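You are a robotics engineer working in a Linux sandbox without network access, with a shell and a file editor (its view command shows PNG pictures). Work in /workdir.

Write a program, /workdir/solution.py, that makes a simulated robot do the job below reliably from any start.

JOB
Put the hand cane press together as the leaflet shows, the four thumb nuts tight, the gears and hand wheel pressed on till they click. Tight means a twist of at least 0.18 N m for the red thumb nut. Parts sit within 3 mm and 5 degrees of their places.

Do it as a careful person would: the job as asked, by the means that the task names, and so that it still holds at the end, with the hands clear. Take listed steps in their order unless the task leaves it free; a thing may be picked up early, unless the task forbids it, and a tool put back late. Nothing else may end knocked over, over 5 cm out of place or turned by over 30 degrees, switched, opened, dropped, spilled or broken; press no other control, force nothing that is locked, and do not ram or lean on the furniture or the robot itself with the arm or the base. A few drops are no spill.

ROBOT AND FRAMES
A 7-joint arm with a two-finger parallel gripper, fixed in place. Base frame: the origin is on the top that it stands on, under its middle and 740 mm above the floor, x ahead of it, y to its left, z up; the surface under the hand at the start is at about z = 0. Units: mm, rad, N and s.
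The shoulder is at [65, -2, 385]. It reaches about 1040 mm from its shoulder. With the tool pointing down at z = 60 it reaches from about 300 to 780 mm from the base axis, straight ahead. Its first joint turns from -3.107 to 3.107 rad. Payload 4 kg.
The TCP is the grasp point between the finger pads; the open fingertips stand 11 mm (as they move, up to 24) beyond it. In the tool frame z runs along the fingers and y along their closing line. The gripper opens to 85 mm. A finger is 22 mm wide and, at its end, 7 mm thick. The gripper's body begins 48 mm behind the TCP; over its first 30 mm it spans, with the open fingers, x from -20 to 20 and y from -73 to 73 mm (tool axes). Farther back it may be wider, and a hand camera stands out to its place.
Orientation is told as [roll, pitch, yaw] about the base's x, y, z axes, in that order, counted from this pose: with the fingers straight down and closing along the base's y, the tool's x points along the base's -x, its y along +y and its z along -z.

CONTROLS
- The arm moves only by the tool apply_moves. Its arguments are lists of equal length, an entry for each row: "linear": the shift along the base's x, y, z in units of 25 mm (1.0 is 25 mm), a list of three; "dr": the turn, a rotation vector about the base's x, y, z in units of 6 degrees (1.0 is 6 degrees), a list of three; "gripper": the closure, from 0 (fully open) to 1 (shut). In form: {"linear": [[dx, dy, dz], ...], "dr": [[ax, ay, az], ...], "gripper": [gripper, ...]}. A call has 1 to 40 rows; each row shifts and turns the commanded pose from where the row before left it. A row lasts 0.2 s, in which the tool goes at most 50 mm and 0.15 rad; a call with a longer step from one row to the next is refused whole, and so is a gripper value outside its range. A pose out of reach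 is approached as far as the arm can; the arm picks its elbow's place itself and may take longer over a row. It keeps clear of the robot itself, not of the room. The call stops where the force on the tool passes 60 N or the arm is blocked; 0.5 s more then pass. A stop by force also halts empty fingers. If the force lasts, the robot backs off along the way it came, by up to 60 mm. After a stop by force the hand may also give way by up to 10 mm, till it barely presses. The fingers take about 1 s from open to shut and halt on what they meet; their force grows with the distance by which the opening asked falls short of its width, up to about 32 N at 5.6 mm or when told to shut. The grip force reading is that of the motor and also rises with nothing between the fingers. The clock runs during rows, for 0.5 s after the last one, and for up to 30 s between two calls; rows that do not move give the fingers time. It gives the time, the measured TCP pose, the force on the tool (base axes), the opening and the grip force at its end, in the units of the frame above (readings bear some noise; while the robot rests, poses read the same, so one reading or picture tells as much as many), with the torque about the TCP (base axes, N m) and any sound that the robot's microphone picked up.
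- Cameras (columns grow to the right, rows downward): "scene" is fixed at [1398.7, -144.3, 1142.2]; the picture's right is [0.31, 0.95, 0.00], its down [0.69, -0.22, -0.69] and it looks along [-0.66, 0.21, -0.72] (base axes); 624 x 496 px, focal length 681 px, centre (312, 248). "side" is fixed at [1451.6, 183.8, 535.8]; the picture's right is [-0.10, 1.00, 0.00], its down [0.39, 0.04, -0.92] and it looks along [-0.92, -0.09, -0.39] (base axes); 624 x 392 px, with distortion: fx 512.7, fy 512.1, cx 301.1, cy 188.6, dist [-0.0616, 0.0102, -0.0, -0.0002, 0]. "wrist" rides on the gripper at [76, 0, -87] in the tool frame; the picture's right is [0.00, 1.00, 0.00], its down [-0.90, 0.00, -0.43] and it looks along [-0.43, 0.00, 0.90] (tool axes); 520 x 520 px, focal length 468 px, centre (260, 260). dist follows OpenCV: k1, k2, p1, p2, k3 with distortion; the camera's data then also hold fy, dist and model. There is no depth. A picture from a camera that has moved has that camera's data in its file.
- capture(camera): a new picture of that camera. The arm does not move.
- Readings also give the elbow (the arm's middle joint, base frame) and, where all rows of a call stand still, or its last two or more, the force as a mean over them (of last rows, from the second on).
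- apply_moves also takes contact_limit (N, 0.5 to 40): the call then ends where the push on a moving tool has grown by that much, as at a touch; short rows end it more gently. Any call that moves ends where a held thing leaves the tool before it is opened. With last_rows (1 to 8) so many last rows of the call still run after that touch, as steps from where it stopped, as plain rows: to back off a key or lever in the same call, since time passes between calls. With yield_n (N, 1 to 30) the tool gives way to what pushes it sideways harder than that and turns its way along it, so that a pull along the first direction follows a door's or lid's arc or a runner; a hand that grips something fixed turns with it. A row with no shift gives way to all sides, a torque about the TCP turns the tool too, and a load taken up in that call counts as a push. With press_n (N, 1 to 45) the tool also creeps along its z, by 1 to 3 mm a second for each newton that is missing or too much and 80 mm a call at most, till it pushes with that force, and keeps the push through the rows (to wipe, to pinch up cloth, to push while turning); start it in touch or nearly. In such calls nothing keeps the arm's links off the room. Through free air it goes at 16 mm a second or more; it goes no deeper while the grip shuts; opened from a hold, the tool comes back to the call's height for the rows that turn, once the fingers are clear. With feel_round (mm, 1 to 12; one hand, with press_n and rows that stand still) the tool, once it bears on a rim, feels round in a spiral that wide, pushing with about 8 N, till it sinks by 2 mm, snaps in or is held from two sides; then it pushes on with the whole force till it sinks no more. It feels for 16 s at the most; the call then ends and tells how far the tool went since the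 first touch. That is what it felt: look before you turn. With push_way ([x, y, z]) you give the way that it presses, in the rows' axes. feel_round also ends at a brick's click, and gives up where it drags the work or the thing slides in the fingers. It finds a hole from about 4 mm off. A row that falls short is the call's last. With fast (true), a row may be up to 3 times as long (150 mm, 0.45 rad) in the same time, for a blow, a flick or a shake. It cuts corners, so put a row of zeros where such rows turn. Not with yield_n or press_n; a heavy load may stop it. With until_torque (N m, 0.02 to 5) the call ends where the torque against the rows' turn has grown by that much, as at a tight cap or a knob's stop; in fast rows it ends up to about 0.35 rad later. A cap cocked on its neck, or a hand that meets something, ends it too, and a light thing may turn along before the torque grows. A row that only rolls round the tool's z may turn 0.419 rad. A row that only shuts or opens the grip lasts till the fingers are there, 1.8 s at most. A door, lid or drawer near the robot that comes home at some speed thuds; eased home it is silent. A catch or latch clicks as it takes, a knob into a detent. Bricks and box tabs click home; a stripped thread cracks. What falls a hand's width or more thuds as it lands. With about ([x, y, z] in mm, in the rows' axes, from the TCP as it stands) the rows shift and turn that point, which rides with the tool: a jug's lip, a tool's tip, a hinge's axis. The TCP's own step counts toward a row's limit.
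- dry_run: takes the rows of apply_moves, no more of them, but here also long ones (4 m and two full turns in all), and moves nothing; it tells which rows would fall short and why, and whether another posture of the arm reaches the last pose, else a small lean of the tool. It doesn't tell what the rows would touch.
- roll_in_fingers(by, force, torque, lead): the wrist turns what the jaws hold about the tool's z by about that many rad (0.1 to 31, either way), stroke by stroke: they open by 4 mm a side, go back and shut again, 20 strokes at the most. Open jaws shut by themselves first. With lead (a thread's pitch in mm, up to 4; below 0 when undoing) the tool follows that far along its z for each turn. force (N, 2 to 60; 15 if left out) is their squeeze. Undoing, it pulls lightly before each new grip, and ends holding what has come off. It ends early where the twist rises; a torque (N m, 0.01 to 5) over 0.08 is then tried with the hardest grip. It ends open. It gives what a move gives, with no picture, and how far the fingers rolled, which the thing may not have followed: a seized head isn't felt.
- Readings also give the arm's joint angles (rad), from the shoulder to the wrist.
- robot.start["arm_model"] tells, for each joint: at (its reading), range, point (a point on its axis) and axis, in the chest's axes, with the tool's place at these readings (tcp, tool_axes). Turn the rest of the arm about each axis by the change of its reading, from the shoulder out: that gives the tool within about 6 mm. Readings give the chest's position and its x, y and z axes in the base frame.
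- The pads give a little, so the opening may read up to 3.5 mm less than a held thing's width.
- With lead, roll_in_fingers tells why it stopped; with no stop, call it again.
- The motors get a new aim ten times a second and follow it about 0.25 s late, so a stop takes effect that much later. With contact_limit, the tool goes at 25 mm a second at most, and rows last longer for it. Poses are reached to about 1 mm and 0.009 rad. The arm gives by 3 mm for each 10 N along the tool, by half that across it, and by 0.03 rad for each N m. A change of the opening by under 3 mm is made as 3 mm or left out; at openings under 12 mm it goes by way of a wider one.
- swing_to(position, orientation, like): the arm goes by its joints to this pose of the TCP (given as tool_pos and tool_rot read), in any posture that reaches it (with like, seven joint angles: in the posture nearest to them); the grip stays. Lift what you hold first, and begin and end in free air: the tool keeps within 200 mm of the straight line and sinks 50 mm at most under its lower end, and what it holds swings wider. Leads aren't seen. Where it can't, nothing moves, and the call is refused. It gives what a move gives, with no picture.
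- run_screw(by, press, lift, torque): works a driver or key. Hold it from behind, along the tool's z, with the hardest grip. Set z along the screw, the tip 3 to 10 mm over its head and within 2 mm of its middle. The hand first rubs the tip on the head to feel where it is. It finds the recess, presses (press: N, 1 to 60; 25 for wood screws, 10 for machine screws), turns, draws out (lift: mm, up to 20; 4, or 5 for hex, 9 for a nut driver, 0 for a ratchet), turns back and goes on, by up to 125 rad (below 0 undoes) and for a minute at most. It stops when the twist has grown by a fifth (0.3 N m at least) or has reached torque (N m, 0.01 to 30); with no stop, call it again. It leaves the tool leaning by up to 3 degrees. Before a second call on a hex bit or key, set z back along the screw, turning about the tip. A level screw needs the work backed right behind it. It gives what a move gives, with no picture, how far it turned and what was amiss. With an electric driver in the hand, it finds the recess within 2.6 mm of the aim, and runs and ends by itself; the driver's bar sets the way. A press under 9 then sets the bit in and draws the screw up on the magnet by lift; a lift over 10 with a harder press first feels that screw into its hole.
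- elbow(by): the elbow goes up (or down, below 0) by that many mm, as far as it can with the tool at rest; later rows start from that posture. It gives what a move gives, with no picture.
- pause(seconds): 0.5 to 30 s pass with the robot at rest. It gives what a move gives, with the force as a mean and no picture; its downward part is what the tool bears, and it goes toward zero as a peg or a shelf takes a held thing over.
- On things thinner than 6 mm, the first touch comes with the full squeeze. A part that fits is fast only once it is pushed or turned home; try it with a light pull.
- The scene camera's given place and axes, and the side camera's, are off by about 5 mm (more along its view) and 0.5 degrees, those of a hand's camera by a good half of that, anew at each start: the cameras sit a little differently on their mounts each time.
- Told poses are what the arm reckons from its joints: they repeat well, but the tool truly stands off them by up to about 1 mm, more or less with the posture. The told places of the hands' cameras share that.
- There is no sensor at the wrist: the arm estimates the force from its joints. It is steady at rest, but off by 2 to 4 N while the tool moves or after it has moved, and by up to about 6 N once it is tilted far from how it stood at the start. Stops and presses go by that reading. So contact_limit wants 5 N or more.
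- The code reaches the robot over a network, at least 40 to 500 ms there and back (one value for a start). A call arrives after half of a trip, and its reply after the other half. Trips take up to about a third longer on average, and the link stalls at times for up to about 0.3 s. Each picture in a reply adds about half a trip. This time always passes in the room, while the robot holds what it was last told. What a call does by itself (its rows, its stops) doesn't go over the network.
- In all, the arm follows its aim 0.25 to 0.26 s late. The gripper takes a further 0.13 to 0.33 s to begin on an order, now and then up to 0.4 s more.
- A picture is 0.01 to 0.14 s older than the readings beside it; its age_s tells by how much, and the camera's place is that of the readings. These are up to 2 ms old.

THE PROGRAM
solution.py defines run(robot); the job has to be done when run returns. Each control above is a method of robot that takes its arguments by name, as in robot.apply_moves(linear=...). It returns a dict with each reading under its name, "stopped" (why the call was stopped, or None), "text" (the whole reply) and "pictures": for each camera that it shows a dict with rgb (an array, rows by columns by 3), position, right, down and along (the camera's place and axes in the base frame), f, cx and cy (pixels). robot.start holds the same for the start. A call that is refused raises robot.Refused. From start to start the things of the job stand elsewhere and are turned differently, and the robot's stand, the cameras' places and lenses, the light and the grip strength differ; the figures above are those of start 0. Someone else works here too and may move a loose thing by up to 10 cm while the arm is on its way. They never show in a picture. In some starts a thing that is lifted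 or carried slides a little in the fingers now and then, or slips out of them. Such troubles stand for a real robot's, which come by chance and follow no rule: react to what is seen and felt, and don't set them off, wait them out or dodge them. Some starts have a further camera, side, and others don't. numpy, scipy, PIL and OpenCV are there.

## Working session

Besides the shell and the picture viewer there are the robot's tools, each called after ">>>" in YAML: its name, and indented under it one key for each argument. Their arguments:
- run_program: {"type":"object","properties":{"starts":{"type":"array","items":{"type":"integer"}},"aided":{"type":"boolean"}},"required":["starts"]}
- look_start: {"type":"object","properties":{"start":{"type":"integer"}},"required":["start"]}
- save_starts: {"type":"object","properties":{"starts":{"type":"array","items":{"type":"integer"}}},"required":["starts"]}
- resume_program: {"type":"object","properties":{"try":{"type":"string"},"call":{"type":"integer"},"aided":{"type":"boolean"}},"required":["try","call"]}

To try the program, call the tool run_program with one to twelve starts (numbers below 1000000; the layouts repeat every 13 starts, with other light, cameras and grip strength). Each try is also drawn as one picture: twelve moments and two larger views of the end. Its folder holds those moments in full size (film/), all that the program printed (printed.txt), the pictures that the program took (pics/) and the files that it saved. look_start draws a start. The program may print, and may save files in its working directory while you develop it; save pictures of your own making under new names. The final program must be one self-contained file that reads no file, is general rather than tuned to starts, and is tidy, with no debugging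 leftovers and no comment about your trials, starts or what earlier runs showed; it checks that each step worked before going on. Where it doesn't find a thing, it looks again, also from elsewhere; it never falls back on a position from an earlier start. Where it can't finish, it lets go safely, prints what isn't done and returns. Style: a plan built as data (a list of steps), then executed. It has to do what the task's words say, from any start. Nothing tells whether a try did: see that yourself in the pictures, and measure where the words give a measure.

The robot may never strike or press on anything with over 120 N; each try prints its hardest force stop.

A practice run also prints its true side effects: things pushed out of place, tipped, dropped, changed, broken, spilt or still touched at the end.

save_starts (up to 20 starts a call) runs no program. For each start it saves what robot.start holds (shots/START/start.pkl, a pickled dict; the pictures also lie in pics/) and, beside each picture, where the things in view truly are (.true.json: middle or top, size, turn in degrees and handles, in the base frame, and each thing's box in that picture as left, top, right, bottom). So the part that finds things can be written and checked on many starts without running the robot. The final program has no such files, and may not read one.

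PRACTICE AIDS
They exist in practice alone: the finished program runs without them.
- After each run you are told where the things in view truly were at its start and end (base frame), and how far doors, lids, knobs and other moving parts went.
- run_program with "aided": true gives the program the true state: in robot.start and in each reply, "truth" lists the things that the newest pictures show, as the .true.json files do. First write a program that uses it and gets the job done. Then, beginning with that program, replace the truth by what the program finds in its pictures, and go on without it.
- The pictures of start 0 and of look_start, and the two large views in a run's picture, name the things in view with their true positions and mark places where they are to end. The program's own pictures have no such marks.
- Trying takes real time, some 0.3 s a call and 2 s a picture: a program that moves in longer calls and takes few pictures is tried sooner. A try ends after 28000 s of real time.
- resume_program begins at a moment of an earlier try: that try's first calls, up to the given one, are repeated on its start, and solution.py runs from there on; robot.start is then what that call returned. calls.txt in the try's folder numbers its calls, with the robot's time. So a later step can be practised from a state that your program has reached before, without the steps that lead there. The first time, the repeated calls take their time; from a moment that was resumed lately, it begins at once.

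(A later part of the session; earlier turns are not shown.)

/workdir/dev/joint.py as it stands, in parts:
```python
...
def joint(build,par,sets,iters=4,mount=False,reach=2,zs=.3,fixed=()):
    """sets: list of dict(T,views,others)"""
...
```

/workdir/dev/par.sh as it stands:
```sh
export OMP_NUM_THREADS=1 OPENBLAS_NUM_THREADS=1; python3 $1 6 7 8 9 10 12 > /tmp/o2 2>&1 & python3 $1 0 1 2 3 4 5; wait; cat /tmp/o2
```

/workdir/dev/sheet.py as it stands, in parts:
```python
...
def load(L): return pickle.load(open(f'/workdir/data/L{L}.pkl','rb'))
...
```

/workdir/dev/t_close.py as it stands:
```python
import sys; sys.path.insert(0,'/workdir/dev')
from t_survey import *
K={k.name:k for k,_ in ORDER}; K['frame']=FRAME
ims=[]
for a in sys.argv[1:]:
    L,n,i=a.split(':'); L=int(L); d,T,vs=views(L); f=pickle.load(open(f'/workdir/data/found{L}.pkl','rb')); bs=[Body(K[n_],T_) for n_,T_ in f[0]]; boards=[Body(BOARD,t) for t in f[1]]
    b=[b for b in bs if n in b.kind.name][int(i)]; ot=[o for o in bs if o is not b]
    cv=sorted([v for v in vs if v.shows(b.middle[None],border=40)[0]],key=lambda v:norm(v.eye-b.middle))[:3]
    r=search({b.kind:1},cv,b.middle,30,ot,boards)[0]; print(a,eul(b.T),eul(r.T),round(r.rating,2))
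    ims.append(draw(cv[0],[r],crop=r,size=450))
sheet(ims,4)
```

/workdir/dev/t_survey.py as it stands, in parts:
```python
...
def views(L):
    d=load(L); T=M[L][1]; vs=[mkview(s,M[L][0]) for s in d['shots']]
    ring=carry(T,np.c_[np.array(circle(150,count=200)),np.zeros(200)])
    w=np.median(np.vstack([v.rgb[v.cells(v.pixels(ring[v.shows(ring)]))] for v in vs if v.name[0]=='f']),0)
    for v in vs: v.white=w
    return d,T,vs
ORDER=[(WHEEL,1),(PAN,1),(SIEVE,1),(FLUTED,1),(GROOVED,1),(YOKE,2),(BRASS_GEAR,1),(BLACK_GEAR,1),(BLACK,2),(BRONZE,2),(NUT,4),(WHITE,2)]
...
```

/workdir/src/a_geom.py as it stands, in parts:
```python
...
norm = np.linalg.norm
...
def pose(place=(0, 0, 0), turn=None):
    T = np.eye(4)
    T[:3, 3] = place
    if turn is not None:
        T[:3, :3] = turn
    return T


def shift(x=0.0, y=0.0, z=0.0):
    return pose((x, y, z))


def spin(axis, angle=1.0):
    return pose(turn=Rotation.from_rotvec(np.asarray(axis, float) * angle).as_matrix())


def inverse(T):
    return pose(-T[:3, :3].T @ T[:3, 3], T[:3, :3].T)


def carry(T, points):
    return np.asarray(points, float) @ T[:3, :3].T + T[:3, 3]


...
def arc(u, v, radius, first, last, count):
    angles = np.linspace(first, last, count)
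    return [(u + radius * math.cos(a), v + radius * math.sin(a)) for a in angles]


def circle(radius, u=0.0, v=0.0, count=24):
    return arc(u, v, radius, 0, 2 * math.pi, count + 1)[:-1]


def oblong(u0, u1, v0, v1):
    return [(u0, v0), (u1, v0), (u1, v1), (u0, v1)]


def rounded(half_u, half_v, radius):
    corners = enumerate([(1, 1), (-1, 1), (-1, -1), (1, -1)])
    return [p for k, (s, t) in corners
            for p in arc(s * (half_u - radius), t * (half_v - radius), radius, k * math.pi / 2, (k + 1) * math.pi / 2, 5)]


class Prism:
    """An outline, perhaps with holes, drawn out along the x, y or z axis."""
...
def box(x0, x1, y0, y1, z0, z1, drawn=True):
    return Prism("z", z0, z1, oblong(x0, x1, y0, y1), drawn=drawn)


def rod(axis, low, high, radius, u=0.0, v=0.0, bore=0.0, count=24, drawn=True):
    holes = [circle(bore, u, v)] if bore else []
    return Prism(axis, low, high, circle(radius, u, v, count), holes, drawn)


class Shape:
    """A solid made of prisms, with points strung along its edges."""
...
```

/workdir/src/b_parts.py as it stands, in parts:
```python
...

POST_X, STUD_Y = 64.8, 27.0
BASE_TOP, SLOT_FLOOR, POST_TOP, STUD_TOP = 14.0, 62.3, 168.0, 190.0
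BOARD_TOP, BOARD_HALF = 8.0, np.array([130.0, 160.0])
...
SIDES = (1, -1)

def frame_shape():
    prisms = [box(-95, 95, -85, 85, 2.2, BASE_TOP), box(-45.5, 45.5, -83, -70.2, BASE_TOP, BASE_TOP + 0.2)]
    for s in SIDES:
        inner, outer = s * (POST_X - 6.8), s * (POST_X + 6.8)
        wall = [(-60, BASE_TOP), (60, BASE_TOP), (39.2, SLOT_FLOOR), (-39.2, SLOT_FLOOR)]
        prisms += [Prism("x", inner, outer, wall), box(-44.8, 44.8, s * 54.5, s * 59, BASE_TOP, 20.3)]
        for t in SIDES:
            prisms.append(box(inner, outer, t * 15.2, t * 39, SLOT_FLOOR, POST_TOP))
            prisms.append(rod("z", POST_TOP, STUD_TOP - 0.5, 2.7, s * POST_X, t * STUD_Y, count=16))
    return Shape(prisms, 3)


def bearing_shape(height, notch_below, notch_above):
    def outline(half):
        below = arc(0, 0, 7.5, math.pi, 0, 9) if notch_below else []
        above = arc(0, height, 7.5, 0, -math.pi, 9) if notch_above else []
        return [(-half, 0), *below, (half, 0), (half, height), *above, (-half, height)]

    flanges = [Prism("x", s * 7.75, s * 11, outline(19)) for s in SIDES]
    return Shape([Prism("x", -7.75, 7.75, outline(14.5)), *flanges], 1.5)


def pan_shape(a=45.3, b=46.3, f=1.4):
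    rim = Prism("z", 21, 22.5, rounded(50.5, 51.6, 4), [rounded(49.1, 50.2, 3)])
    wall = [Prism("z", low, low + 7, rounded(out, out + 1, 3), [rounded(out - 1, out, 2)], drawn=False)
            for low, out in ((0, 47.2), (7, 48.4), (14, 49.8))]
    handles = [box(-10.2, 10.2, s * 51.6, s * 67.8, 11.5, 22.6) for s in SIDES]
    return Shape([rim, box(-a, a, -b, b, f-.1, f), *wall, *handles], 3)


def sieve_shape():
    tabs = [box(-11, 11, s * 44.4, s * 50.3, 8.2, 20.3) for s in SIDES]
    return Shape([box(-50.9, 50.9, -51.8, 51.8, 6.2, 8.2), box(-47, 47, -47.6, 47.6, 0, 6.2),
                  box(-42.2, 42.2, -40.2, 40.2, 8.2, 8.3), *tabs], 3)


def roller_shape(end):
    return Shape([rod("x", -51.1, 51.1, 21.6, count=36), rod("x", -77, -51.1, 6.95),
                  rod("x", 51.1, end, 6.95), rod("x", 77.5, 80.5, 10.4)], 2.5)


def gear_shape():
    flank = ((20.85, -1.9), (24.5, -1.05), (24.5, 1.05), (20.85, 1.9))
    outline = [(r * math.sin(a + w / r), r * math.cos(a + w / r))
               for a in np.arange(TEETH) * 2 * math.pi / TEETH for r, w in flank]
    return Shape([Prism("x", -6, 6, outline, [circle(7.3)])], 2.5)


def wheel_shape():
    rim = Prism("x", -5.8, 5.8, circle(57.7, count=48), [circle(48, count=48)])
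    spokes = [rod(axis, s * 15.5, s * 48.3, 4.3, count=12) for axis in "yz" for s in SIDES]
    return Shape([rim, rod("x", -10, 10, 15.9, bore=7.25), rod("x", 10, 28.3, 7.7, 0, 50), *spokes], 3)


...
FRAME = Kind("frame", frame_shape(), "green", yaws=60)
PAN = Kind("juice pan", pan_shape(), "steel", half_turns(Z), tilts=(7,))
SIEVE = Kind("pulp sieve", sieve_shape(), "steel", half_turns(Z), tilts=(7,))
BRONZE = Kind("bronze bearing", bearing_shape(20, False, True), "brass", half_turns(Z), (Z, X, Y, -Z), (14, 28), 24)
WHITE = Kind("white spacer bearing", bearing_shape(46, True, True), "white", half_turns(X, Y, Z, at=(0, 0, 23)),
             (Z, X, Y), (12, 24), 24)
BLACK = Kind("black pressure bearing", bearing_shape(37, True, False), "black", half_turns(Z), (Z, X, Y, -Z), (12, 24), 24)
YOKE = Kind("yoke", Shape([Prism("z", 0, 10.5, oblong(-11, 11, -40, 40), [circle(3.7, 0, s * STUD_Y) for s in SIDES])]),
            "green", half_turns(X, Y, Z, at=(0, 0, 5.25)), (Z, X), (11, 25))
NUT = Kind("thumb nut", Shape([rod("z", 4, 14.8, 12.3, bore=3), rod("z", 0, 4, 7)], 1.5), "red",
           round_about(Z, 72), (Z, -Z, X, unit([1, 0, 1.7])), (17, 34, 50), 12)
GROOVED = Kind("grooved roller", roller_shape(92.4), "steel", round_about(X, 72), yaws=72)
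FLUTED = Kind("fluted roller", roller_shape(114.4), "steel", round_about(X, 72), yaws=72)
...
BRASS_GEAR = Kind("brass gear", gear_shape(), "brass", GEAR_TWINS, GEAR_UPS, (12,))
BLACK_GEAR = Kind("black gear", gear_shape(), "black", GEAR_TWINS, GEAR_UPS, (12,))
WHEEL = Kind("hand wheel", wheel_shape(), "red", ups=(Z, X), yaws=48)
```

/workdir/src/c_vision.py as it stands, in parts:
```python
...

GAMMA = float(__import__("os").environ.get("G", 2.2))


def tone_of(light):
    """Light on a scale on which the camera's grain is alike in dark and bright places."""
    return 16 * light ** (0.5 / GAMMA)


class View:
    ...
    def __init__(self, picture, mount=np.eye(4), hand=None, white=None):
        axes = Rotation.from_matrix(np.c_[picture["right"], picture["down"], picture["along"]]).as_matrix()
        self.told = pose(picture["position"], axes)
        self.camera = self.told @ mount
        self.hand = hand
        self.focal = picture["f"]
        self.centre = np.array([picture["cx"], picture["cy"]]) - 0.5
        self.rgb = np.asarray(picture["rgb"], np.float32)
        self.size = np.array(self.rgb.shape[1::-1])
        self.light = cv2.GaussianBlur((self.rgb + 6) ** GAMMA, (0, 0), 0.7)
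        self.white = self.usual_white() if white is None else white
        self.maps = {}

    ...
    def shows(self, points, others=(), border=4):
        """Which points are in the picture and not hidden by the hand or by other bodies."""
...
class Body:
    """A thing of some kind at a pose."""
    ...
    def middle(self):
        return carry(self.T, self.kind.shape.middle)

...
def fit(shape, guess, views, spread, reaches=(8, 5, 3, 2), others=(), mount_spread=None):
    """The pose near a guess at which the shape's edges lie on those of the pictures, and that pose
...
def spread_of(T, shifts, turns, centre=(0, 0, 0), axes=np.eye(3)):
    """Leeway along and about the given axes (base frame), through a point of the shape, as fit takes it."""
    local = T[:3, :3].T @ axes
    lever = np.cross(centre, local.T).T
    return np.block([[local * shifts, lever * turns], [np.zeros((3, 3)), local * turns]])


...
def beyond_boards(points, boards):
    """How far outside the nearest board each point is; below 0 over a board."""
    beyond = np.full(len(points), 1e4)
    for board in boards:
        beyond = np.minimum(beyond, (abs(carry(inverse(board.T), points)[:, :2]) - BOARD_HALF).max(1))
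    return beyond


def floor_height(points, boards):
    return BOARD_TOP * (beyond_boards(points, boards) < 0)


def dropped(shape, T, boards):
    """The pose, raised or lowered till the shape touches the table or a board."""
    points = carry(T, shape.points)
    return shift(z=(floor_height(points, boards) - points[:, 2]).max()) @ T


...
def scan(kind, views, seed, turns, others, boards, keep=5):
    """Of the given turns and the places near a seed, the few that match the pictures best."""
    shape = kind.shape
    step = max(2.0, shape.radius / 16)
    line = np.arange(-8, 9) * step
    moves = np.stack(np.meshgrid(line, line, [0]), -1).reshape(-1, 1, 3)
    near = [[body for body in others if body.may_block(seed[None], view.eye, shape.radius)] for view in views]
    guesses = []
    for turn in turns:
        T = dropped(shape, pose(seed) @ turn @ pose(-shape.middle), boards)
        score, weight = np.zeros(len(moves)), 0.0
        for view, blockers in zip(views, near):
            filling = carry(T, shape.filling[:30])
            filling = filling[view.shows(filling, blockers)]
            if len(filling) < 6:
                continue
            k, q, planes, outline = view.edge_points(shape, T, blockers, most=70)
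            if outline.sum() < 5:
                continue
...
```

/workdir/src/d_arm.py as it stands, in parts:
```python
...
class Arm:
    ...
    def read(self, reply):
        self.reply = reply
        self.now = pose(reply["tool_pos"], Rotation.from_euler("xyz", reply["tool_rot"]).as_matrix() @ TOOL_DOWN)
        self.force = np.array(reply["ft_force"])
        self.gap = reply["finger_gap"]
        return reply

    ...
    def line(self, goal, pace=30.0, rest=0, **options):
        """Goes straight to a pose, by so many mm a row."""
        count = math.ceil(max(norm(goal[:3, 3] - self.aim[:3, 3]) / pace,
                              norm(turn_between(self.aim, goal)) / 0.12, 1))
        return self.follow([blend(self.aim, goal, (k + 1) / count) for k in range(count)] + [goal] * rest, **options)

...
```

```bash
cd /workdir && python3 - <<'E'
s=open('src/c_vision.py').read()
s=s.replace('''GAMMA = float(__import__("os").environ.get("G", 2.2))

''','').replace("16 * light ** (0.5 / GAMMA)","16 * np.sqrt(light + 6)").replace("(self.rgb + 6) ** GAMMA","self.rgb").replace("}\n\n\n\ndef tone_of","}\n\n\ndef tone_of")
open('src/c_vision.py','w').write(s)
s=open('src/b_parts.py').read()
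a=s.index('def frame_shape'); b=s.index('def bearing_shape')
s=s[:a]+'''def frame_shape():
    prisms = [box(-94.6, 94.6, -84.6, 84.6, 3.7, 14.7), box(-45.3, 45.3, -82.6, -69.7, 14.7, 14.8)]
    for s in SIDES:
        inner, outer = s * (POST_X - 6.7), s * (POST_X + 6.7)
        wall = [(-59.8, 14.7), (59.8, 14.7), (38.9, SLOT_FLOOR), (-38.9, SLOT_FLOOR)]
        prisms += [Prism("x", inner, outer, wall), box(-44.5, 44.5, s * 54.1, s * 58.9, 14.7, 21.1)]
        for t in SIDES:
            prisms.append(box(inner, outer, t * 15.35, t * 38.7, SLOT_FLOOR, 167.6))
            prisms.append(rod("z", 167.6, 188, 2.75, s * POST_X, t * STUD_Y, count=16))
    return Shape(prisms, 3)


'''+s[b:]
s=s.replace("POST_X, STUD_Y = 64.8, 27.0","POST_X, STUD_Y = 64.0, 27.0").replace("14.0, 62.3, 168.0, 190.0","15.0, 63.0, 168.0, 190.0")
open('src/b_parts.py','w').write(s)
E
export OMP_NUM_THREADS=1 OPENBLAS_NUM_THREADS=1; python3 dev/joint.py >/dev/null; bash dev/par.sh dev/t_survey.py | grep -o '^[0-9]* \|[a-z]* [0-9 ]*!![^|]*' | tr '\n' ' '
cat > dev/joint2.py <<'E'
import sys,inspect; sys.path.insert(0,'/workdir/dev')
from joint import *
K={k.name:k for k,_ in ORDER}; K['frame']=FRAME
def bearing(h,lo,hi):
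    def f(z0=0.,h=h,fx=11.,ix=7.75,fy=19.,wy=14.5,r=7.5,nl=0.,nh=h):
        def o(a): return [(-a,z0),*(arc(0,nl,r,math.pi-.1,.1,9) if lo else []),(a,z0),(a,h),*(arc(0,nh,r,-.1,-math.pi+.1,9) if hi else []),(-a,h)]
        return Shape([Prism('x',-ix,ix,o(wy)),*[Prism('x',s*ix,s*fx,o(fy)) for s in SIDES]],1.5)
    return f
def yoke(a=11.,b=40.,z0=0.,h=10.5,r=3.7,y=27.): return Shape([Prism('z',z0,h,oblong(-a,a,-b,b),[circle(r,0,s*y) for s in SIDES])])
def nut(r=12.4,z0=4.,h=14.8,bore=3.1): return Shape([rod('z',z0,h,r,bore=bore),rod('z',0,3.9,7)],1.5)
def pan(a=46.3,b=47.3,f=1.4,oa=50.5,ob=51.6,t=1.4,z1=22.5,z0=21.,hx=10.2,hy=67.8,h0=11.5,h1=22.6):
    rim=Prism('z',z0,z1,rounded(oa,ob,4),[rounded(oa-t,ob-t,3)])
    wall=[Prism('z',low,low+7,rounded(out,out+1,3),[rounded(out-1,out,2)],drawn=False) for low,out in((0,48),(7,49),(14,49.9))]
    return Shape([rim,box(-a,a,-b,b,f-.1,f),*wall,*[box(-hx,hx,s*51.6,s*hy,h0,h1) for s in SIDES]],3)
def sieve(a=50.9,b=51.8,z0=6.2,z1=8.2,ma=42.2,mb=40.2,tx=11.,t0=44.4,t1=50.3,th=20.3):
    return Shape([box(-a,a,-b,b,z0,z1),box(-47,47,-47.6,47.6,0,6),box(-ma,ma,-mb,mb,z1,z1+.1),*[box(-tx,tx,s*t0,s*t1,z1,th) for s in SIDES]],3)
def roller(e):
    def f(h=51.1,r=21.6,e0=77.,e1=e,sr=6.95,c0=77.5,c1=80.5,cr=10.4,z=0.): return Shape([rod('x',-h,h,r,0,z,count=36),rod('x',-e0,-h,sr,0,z),rod('x',h,e1,sr,0,z),rod('x',c0,c1,cr,0,z)],2.5)
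    return f
def gear(r0=20.85,r1=24.5,w0=1.9,w1=1.05,t=6.,bore=7.3):
    return Shape([Prism('x',-t,t,[(r*math.sin(a+w/r),r*math.cos(a+w/r)) for a in np.arange(20)*math.pi/10 for r,w in((r0,-w0),(r1,-w1),(r1,w1),(r0,w0))],[circle(bore)])],2.5)
def wheel(t=5.8,ro=57.7,ri=48.,sr=4.3,h0=10.,h1=10.,hr=15.9,bore=7.25,k1=28.3,kr=7.7,kz=50.):
    return Shape([Prism('x',-t,t,circle(ro,count=48),[circle(ri,count=48)]),rod('x',-h0,h1,hr,bore=bore),rod('x',10,k1,kr,0,kz),*[rod(ax,s*15.5,s*48.3,sr,count=12) for ax in 'yz' for s in SIDES]],3)
D={L:views(L) for L in LS}
for kind,f,z in((BRONZE,bearing(20,0,1),8),(WHITE,bearing(46,1,1),8),(BLACK,bearing(37,1,0),8),(YOKE,yoke,8),(NUT,nut,8),(PAN,pan,8),(SIEVE,sieve,8),(GROOVED,roller(92.4),30),(FLUTED,roller(114.4),30),(BRASS_GEAR,gear,None),(BLACK_GEAR,gear,None),(WHEEL,wheel,None)):
    sets=[]
    for L in LS:
        d,T,vs=D[L]; F=pickle.load(open(f'/workdir/data/found{L}.pkl','rb')); bs=[Body(K[n],T_) for n,T_ in F[0]]
        for b in bs:
            if b.kind is not kind or abs(b.T[2,2])<.98: continue
            if z==8 and abs(b.middle[2]-8-kind.shape.middle[2])>2: continue
            cv=[v for v in vs if v.shows(b.middle[None],border=50)[0]]
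            if min(norm(v.eye-b.middle) for v in cv)>(330 if z else 500): continue
            T0=shift(*b.middle[:2])@spin(Z,math.atan2(b.T[1,0],b.T[0,0]))@shift(*-kind.shape.middle[:2],z or b.T[2,3])
            if z is None: T0=b.T
            sets.append(dict(T=T0,views=sorted(cv,key=lambda v:norm(v.eye-b.middle))[:5],others=[o for o in bs if o is not b]))
    print(kind.name,len(sets),end=' '); joint(f,{k:float(p.default) for k,p in inspect.signature(f).parameters.items()},sets,4,zs=.3 if z else 3)
    if z is None: print('   z',np.round([S['T'][2,3] for S in sets],1))
E
python3 dev/joint2.py | sed "s/'//g;s/±0.0[0-9]*//g"
```

```text
0  thumb 113 112 112 93 !!6mm 35v44  1  2  3  4  thumb 119 118 117 101 !!4mm 3v16  5  6  7  thumb 117 117 117 113 !!2mm 8v0  8  thumb 113 113 111 110 !!3mm 6v0  9  yoke 107 103 !!5mm 1v0  thumb 111 110 110 109 !!5mm 2v0  10  12  yoke 108 104 !!5mm 13v11  bronze bearing 16 rms 0.418 {z0: -1.51±0.25, h: 18.41±0.23, fx: 10.84, ix: 7.74, fy: 18.84, wy: 14.35, r: 7.66, nl: 0.00±1.00, nh: 19.00±0.23}
white spacer bearing 17 rms 0.385 {z0: -1.13±0.23, h: 44.67±0.19, fx: 10.93, ix: 7.68, fy: 18.87, wy: 14.48, r: 7.59, nl: -1.46±0.23, nh: 45.16±0.19}
black pressure bearing 6 rms 0.38 {z0: -0.51±0.32, h: 36.12±0.27, fx: 10.83, ix: 7.64, fy: 18.86, wy: 14.30, r: 7.72, nl: -1.40±0.33, nh: 37.00±1.00}
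yoke 12 rms 0.396 {a: 10.78, b: 39.76, z0: -0.78±0.21, h: 9.82±0.20, r: 3.72, y: 26.97}
thumb nut 23 rms 0.425 {r: 12.08, z0: 3.82±0.19, h: 14.14±0.18, bore: 2.98}
juice pan 12 rms 0.42 {a: 45.70, b: 46.71, f: 2.31±0.22, oa: 50.31, ob: 51.37, t: 1.53, z1: 21.62±0.20, z0: 21.65±0.20, hx: 10.41, hy: 67.45, h0: 11.12±0.23, h1: 21.95±0.21}
pulp sieve 8 rms 0.408 {a: 50.97, b: 51.85, z0: 5.79±0.10, z1: 6.50, ma: 42.14, mb: 40.02, tx: 10.70, t0: 44.03, t1: 50.26, th: 18.38±0.11}
grooved roller 12 rms 0.453 {h: 51.28, r: 21.45, e0: 77.46, e1: 92.50, sr: 6.89, c0: 77.40, c1: 80.61, cr: 10.29, z: -1.28±0.26}
fluted roller 12 rms 0.356 {h: 50.87, r: 21.91, e0: 77.10, e1: 113.58±0.11, sr: 6.85, c0: 77.52, c1: 80.76, cr: 10.33, z: -1.08±0.28}
brass gear 12 rms 0.51 {r0: 20.73, r1: 24.44, w0: 1.88, w1: 0.98, t: 5.96, bore: 7.09}
   z [30.  29.7 29.7 30.4 29.6 30.4 30.2 29.9 30.  29.8 29.9 29.7]
black gear 12 rms 0.518 {r0: 20.79, r1: 24.54, w0: 1.90, w1: 1.02, t: 5.99, bore: 7.21}
   z [29.1 29.6 29.1 29.1 29.5 29.5 28.9 30.  29.  28.1 29.4 28.9]
hand wheel 12 rms 0.483 {t: 5.75, ro: 57.56, ri: 47.91, sr: 4.47, h0: 10.59, h1: 9.44±0.14, hr: 15.82, bore: 7.13, k1: 28.79±0.12, kr: 7.36, kz: 49.57±0.13}
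   z [64.  64.2 63.9 64.5 64.3 64.5 64.4 64.4 64.2 64.6 64.5 63.8]
```

```bash
cd /workdir && python3 - <<'E'
s=open('src/b_parts.py').read()
for a,b in [("3.7, 14.7), box(-45.3, 45.3, -82.6, -69.7, 14.7, 14.8)","4.8, BASE_TOP), box(-45.3, 45.3, -82.6, -69.7, BASE_TOP, BASE_TOP + 0.1)"),
("[(-59.8, 14.7), (59.8, 14.7),","[(-59.8, BASE_TOP), (59.8, BASE_TOP),"),("s * 58.9, 14.7, 21.1","s * 58.9, BASE_TOP, 22.2"),("SLOT_FLOOR, 167.6","SLOT_FLOOR, POST_TOP"),
('167.6, 188, 2.75','POST_TOP, STUD_TOP - 0.9, 2.75'),("15.0, 63.0, 168.0, 190.0","15.8, 64.0, 168.7, 190.0"),
("s * 7.75, s * 11, outline(19)","s * 7.7, s * 10.9, outline(18.85)"),("-7.75, 7.75, outline(14.5)","-7.7, 7.7, outline(14.4)"),("0, 0, 7.5,","0, 0, 7.6,"),("height, 7.5,","height, 7.6,"),
("def pan_shape(a=45.3, b=46.3, f=1.4)","def pan_shape()"),("21, 22.5, rounded(50.5, 51.6, 4), [rounded(49.1, 50.2, 3)]","22, 22.8, rounded(50.35, 51.4, 4), [rounded(48.8, 49.9, 3)]"),
("((0, 47.2), (7, 48.4), (14, 49.8))","((0, 47.6), (7, 48.7), (14, 49.8))"),("box(-10.2, 10.2, s * 51.6, s * 67.8, 11.5, 22.6)","box(-10.4, 10.4, s * 51.6, s * 67.5, 12.2, 23)"),("box(-a, a, -b, b, f-.1, f)","box(-45.7, 45.7, -46.7, 46.7, 3.1, 3.2)"),
("box(-11, 11, s * 44.4, s * 50.3, 8.2, 20.3)","box(-10.7, 10.7, s * 44, s * 50.3, 8, 20)"),("-51.8, 51.8, 6.2, 8.2","-51.8, 51.8, 6.5, 8"),("47.6, 0, 6.2","47.6, 0, 6.5"),("box(-42.2, 42.2, -40.2, 40.2, 8.2, 8.3)","box(-42.1, 42.1, -40, 40, 8, 8.1)"),
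("-51.1, 51.1, 21.6","-51.1, 51.1, 21.7"),("-77, -51.1, 6.95","-77.3, -51.1, 6.9"),("end, 6.95","end, 6.9"),("77.5, 80.5, 10.4","77.5, 80.7, 10.3"),("114.4","113.8"),
("((20.85, -1.9), (24.5, -1.05), (24.5, 1.05), (20.85, 1.9))","((20.8, -1.9), (24.5, -1), (24.5, 1), (20.8, 1.9))"),("[circle(7.3)]","[circle(7.2)]"),
('-5.8, 5.8, circle(57.7, count=48), [circle(48,','-5.8, 5.8, circle(57.6, count=48), [circle(47.9,'),("s * 48.3, 4.3","s * 48.2, 4.5"),('-10, 10, 15.9, bore=7.25), rod("x", 10, 28.3, 7.7, 0, 50)','-10.3, 9.7, 15.8, bore=7.15), rod("x", 9.7, 28.6, 7.4, 0, 49.7)'),
("0, 10.5, oblong(-11, 11, -40, 40)","0.2, 10.8, oblong(-10.8, 10.8, -39.8, 39.8)"),("5.25","5.5"),('rod("z", 4, 14.8, 12.3, bore=3), rod("z", 0, 4, 7)','rod("z", 4.7, 15, 12.15, bore=3), rod("z", 0, 4.7, 7)')]:
    assert a in s,a; s=s.replace(a,b)
open('src/b_parts.py','w').write(s)
s=open('src/c_vision.py').read()
s=s.replace('''def dropped(shape, T, boards):
    """The pose, raised or lowered till the shape touches the table or a board."""
    points = carry(T, shape.points)
    return shift(z=(floor_height(points, boards) - points[:, 2]).max()) @ T
''','''def rise(shape, T, boards, moves=np.zeros((1, 1, 3))):
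    """How far a shape has to rise, after each of the moves, to just touch the table or a board."""
    points = carry(T, shape.points)
    points = points[points[:, 2] < points[:, 2].min() + BOARD_TOP]
    points = points[np.argsort(points[:, 2])][::1 + len(points) // 60] + moves
    return (floor_height(points.reshape(-1, 3), boards).reshape(len(moves), -1) - points[..., 2]).max(1) - shape.foot
''').replace(" - shape.foot","")
s=s.replace('''        T = dropped(shape, pose(seed) @ turn @ pose(-shape.middle), boards)
''','''        T = pose(seed) @ turn @ pose(-shape.middle)
        T = shift(z=rise(shape, T, boards)[0]) @ T
        if on_edge:
            moves[:, 0, 2] = rise(shape, T, boards, moves * (1, 1, 0))
''').replace("    guesses = []\n    for turn in turns","    on_edge = abs(beyond_boards(seed[None], boards)[0]) < shape.radius + line[-1]\n    guesses = []\n    for turn in turns")
open('src/c_vision.py','w').write(s)
E
cat > dev/t_cal.py <<'E'
import sys; sys.path.insert(0,'/workdir/dev')
from t_survey import *
out={}
for L in LS:
    d,T,vs=views(L); pts=carry(T,FRAME.shape.filling); vs=[v for v in vs if v.shows(pts).mean()>.25]; G=shift(z=-T[2,3])@T
    T,P=fit(FRAME.shape,G,vs,spread_of(G,[10,10,.1],[.001,.001,.1]),(7,5,3,2,2),mount_spread=[3,3,5,.005,.005,.005])
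    out[L]=(inverse(vs[0].told)@vs[0].camera,T)
pickle.dump(out,open('/workdir/data/mounts.pkl','wb'))
E
python3 dev/t_cal.py; bash dev/par.sh dev/t_survey.py | grep -o '^[0-9]* \|[a-z]* [0-9 ]*!![^|]*\|[0-9]*$' | tr '\n' ' '; python3 dev/t_close.py 4:nut:3 0:nut:3 1:nut:3 9:nut:3 6:nut:3 12:nut:3 10:nut:3 2:nut:3
```

```text
0  thumb 115 114 114 93 !!7mm 34v44  35 1  44 2  40 3  23 4  thumb 119 118 118 104 !!5mm 4v16  21 5  43 6  44 7  thumb 118 118 118 105 !!3mm 6v0  25 8  49 9  48 10  23 12  50 4:nut:3 [773.6 -36.2   6.5   2.1   3.9  -8.8] [772.6 -36.6   3.3  -9.2 -12.8 179.4] 1.12
0:nut:3 [ 342.2  526.5    9.3   -0.2  -34.4 -134.5] [ 344.8  527.6    8.4    0.2  -34.4 -135.7] 0.9
1:nut:3 [ 507.6 -400.4    6.7    8.1  -49.7   -5.3] [ 507.8 -401.     7.2   -6.4  -50.6   12.3] 1.12
9:nut:3 [940.8 140.8   4.9  35.5  25.6  10.7] [940.1 141.    5.6 -14.5 -44.4 154.4] 1.12
6:nut:3 [412.1 502.6  12.8   6.4 -89.8  79.1] [412.5 502.3  14.4 126.7 -89.6 -40.4] 1.11
12:nut:3 [707.1  59.    0.6  -0.4  -0.7  -0.2] [707.4  58.    0.2  -0.4  -1.2  -0.4] 1.07
10:nut:3 [ 592.2 -522.8    3.3    8.9  -10.9   55. ] [ 591.8 -523.4    3.    12.7   -7.9   37.6] 1.15
2:nut:3 [681.8  35.3   6.6  33.6 -30.4  -7.6] [681.7  35.3   5.9 -26.1 -35.6  85.8] 1.16
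```

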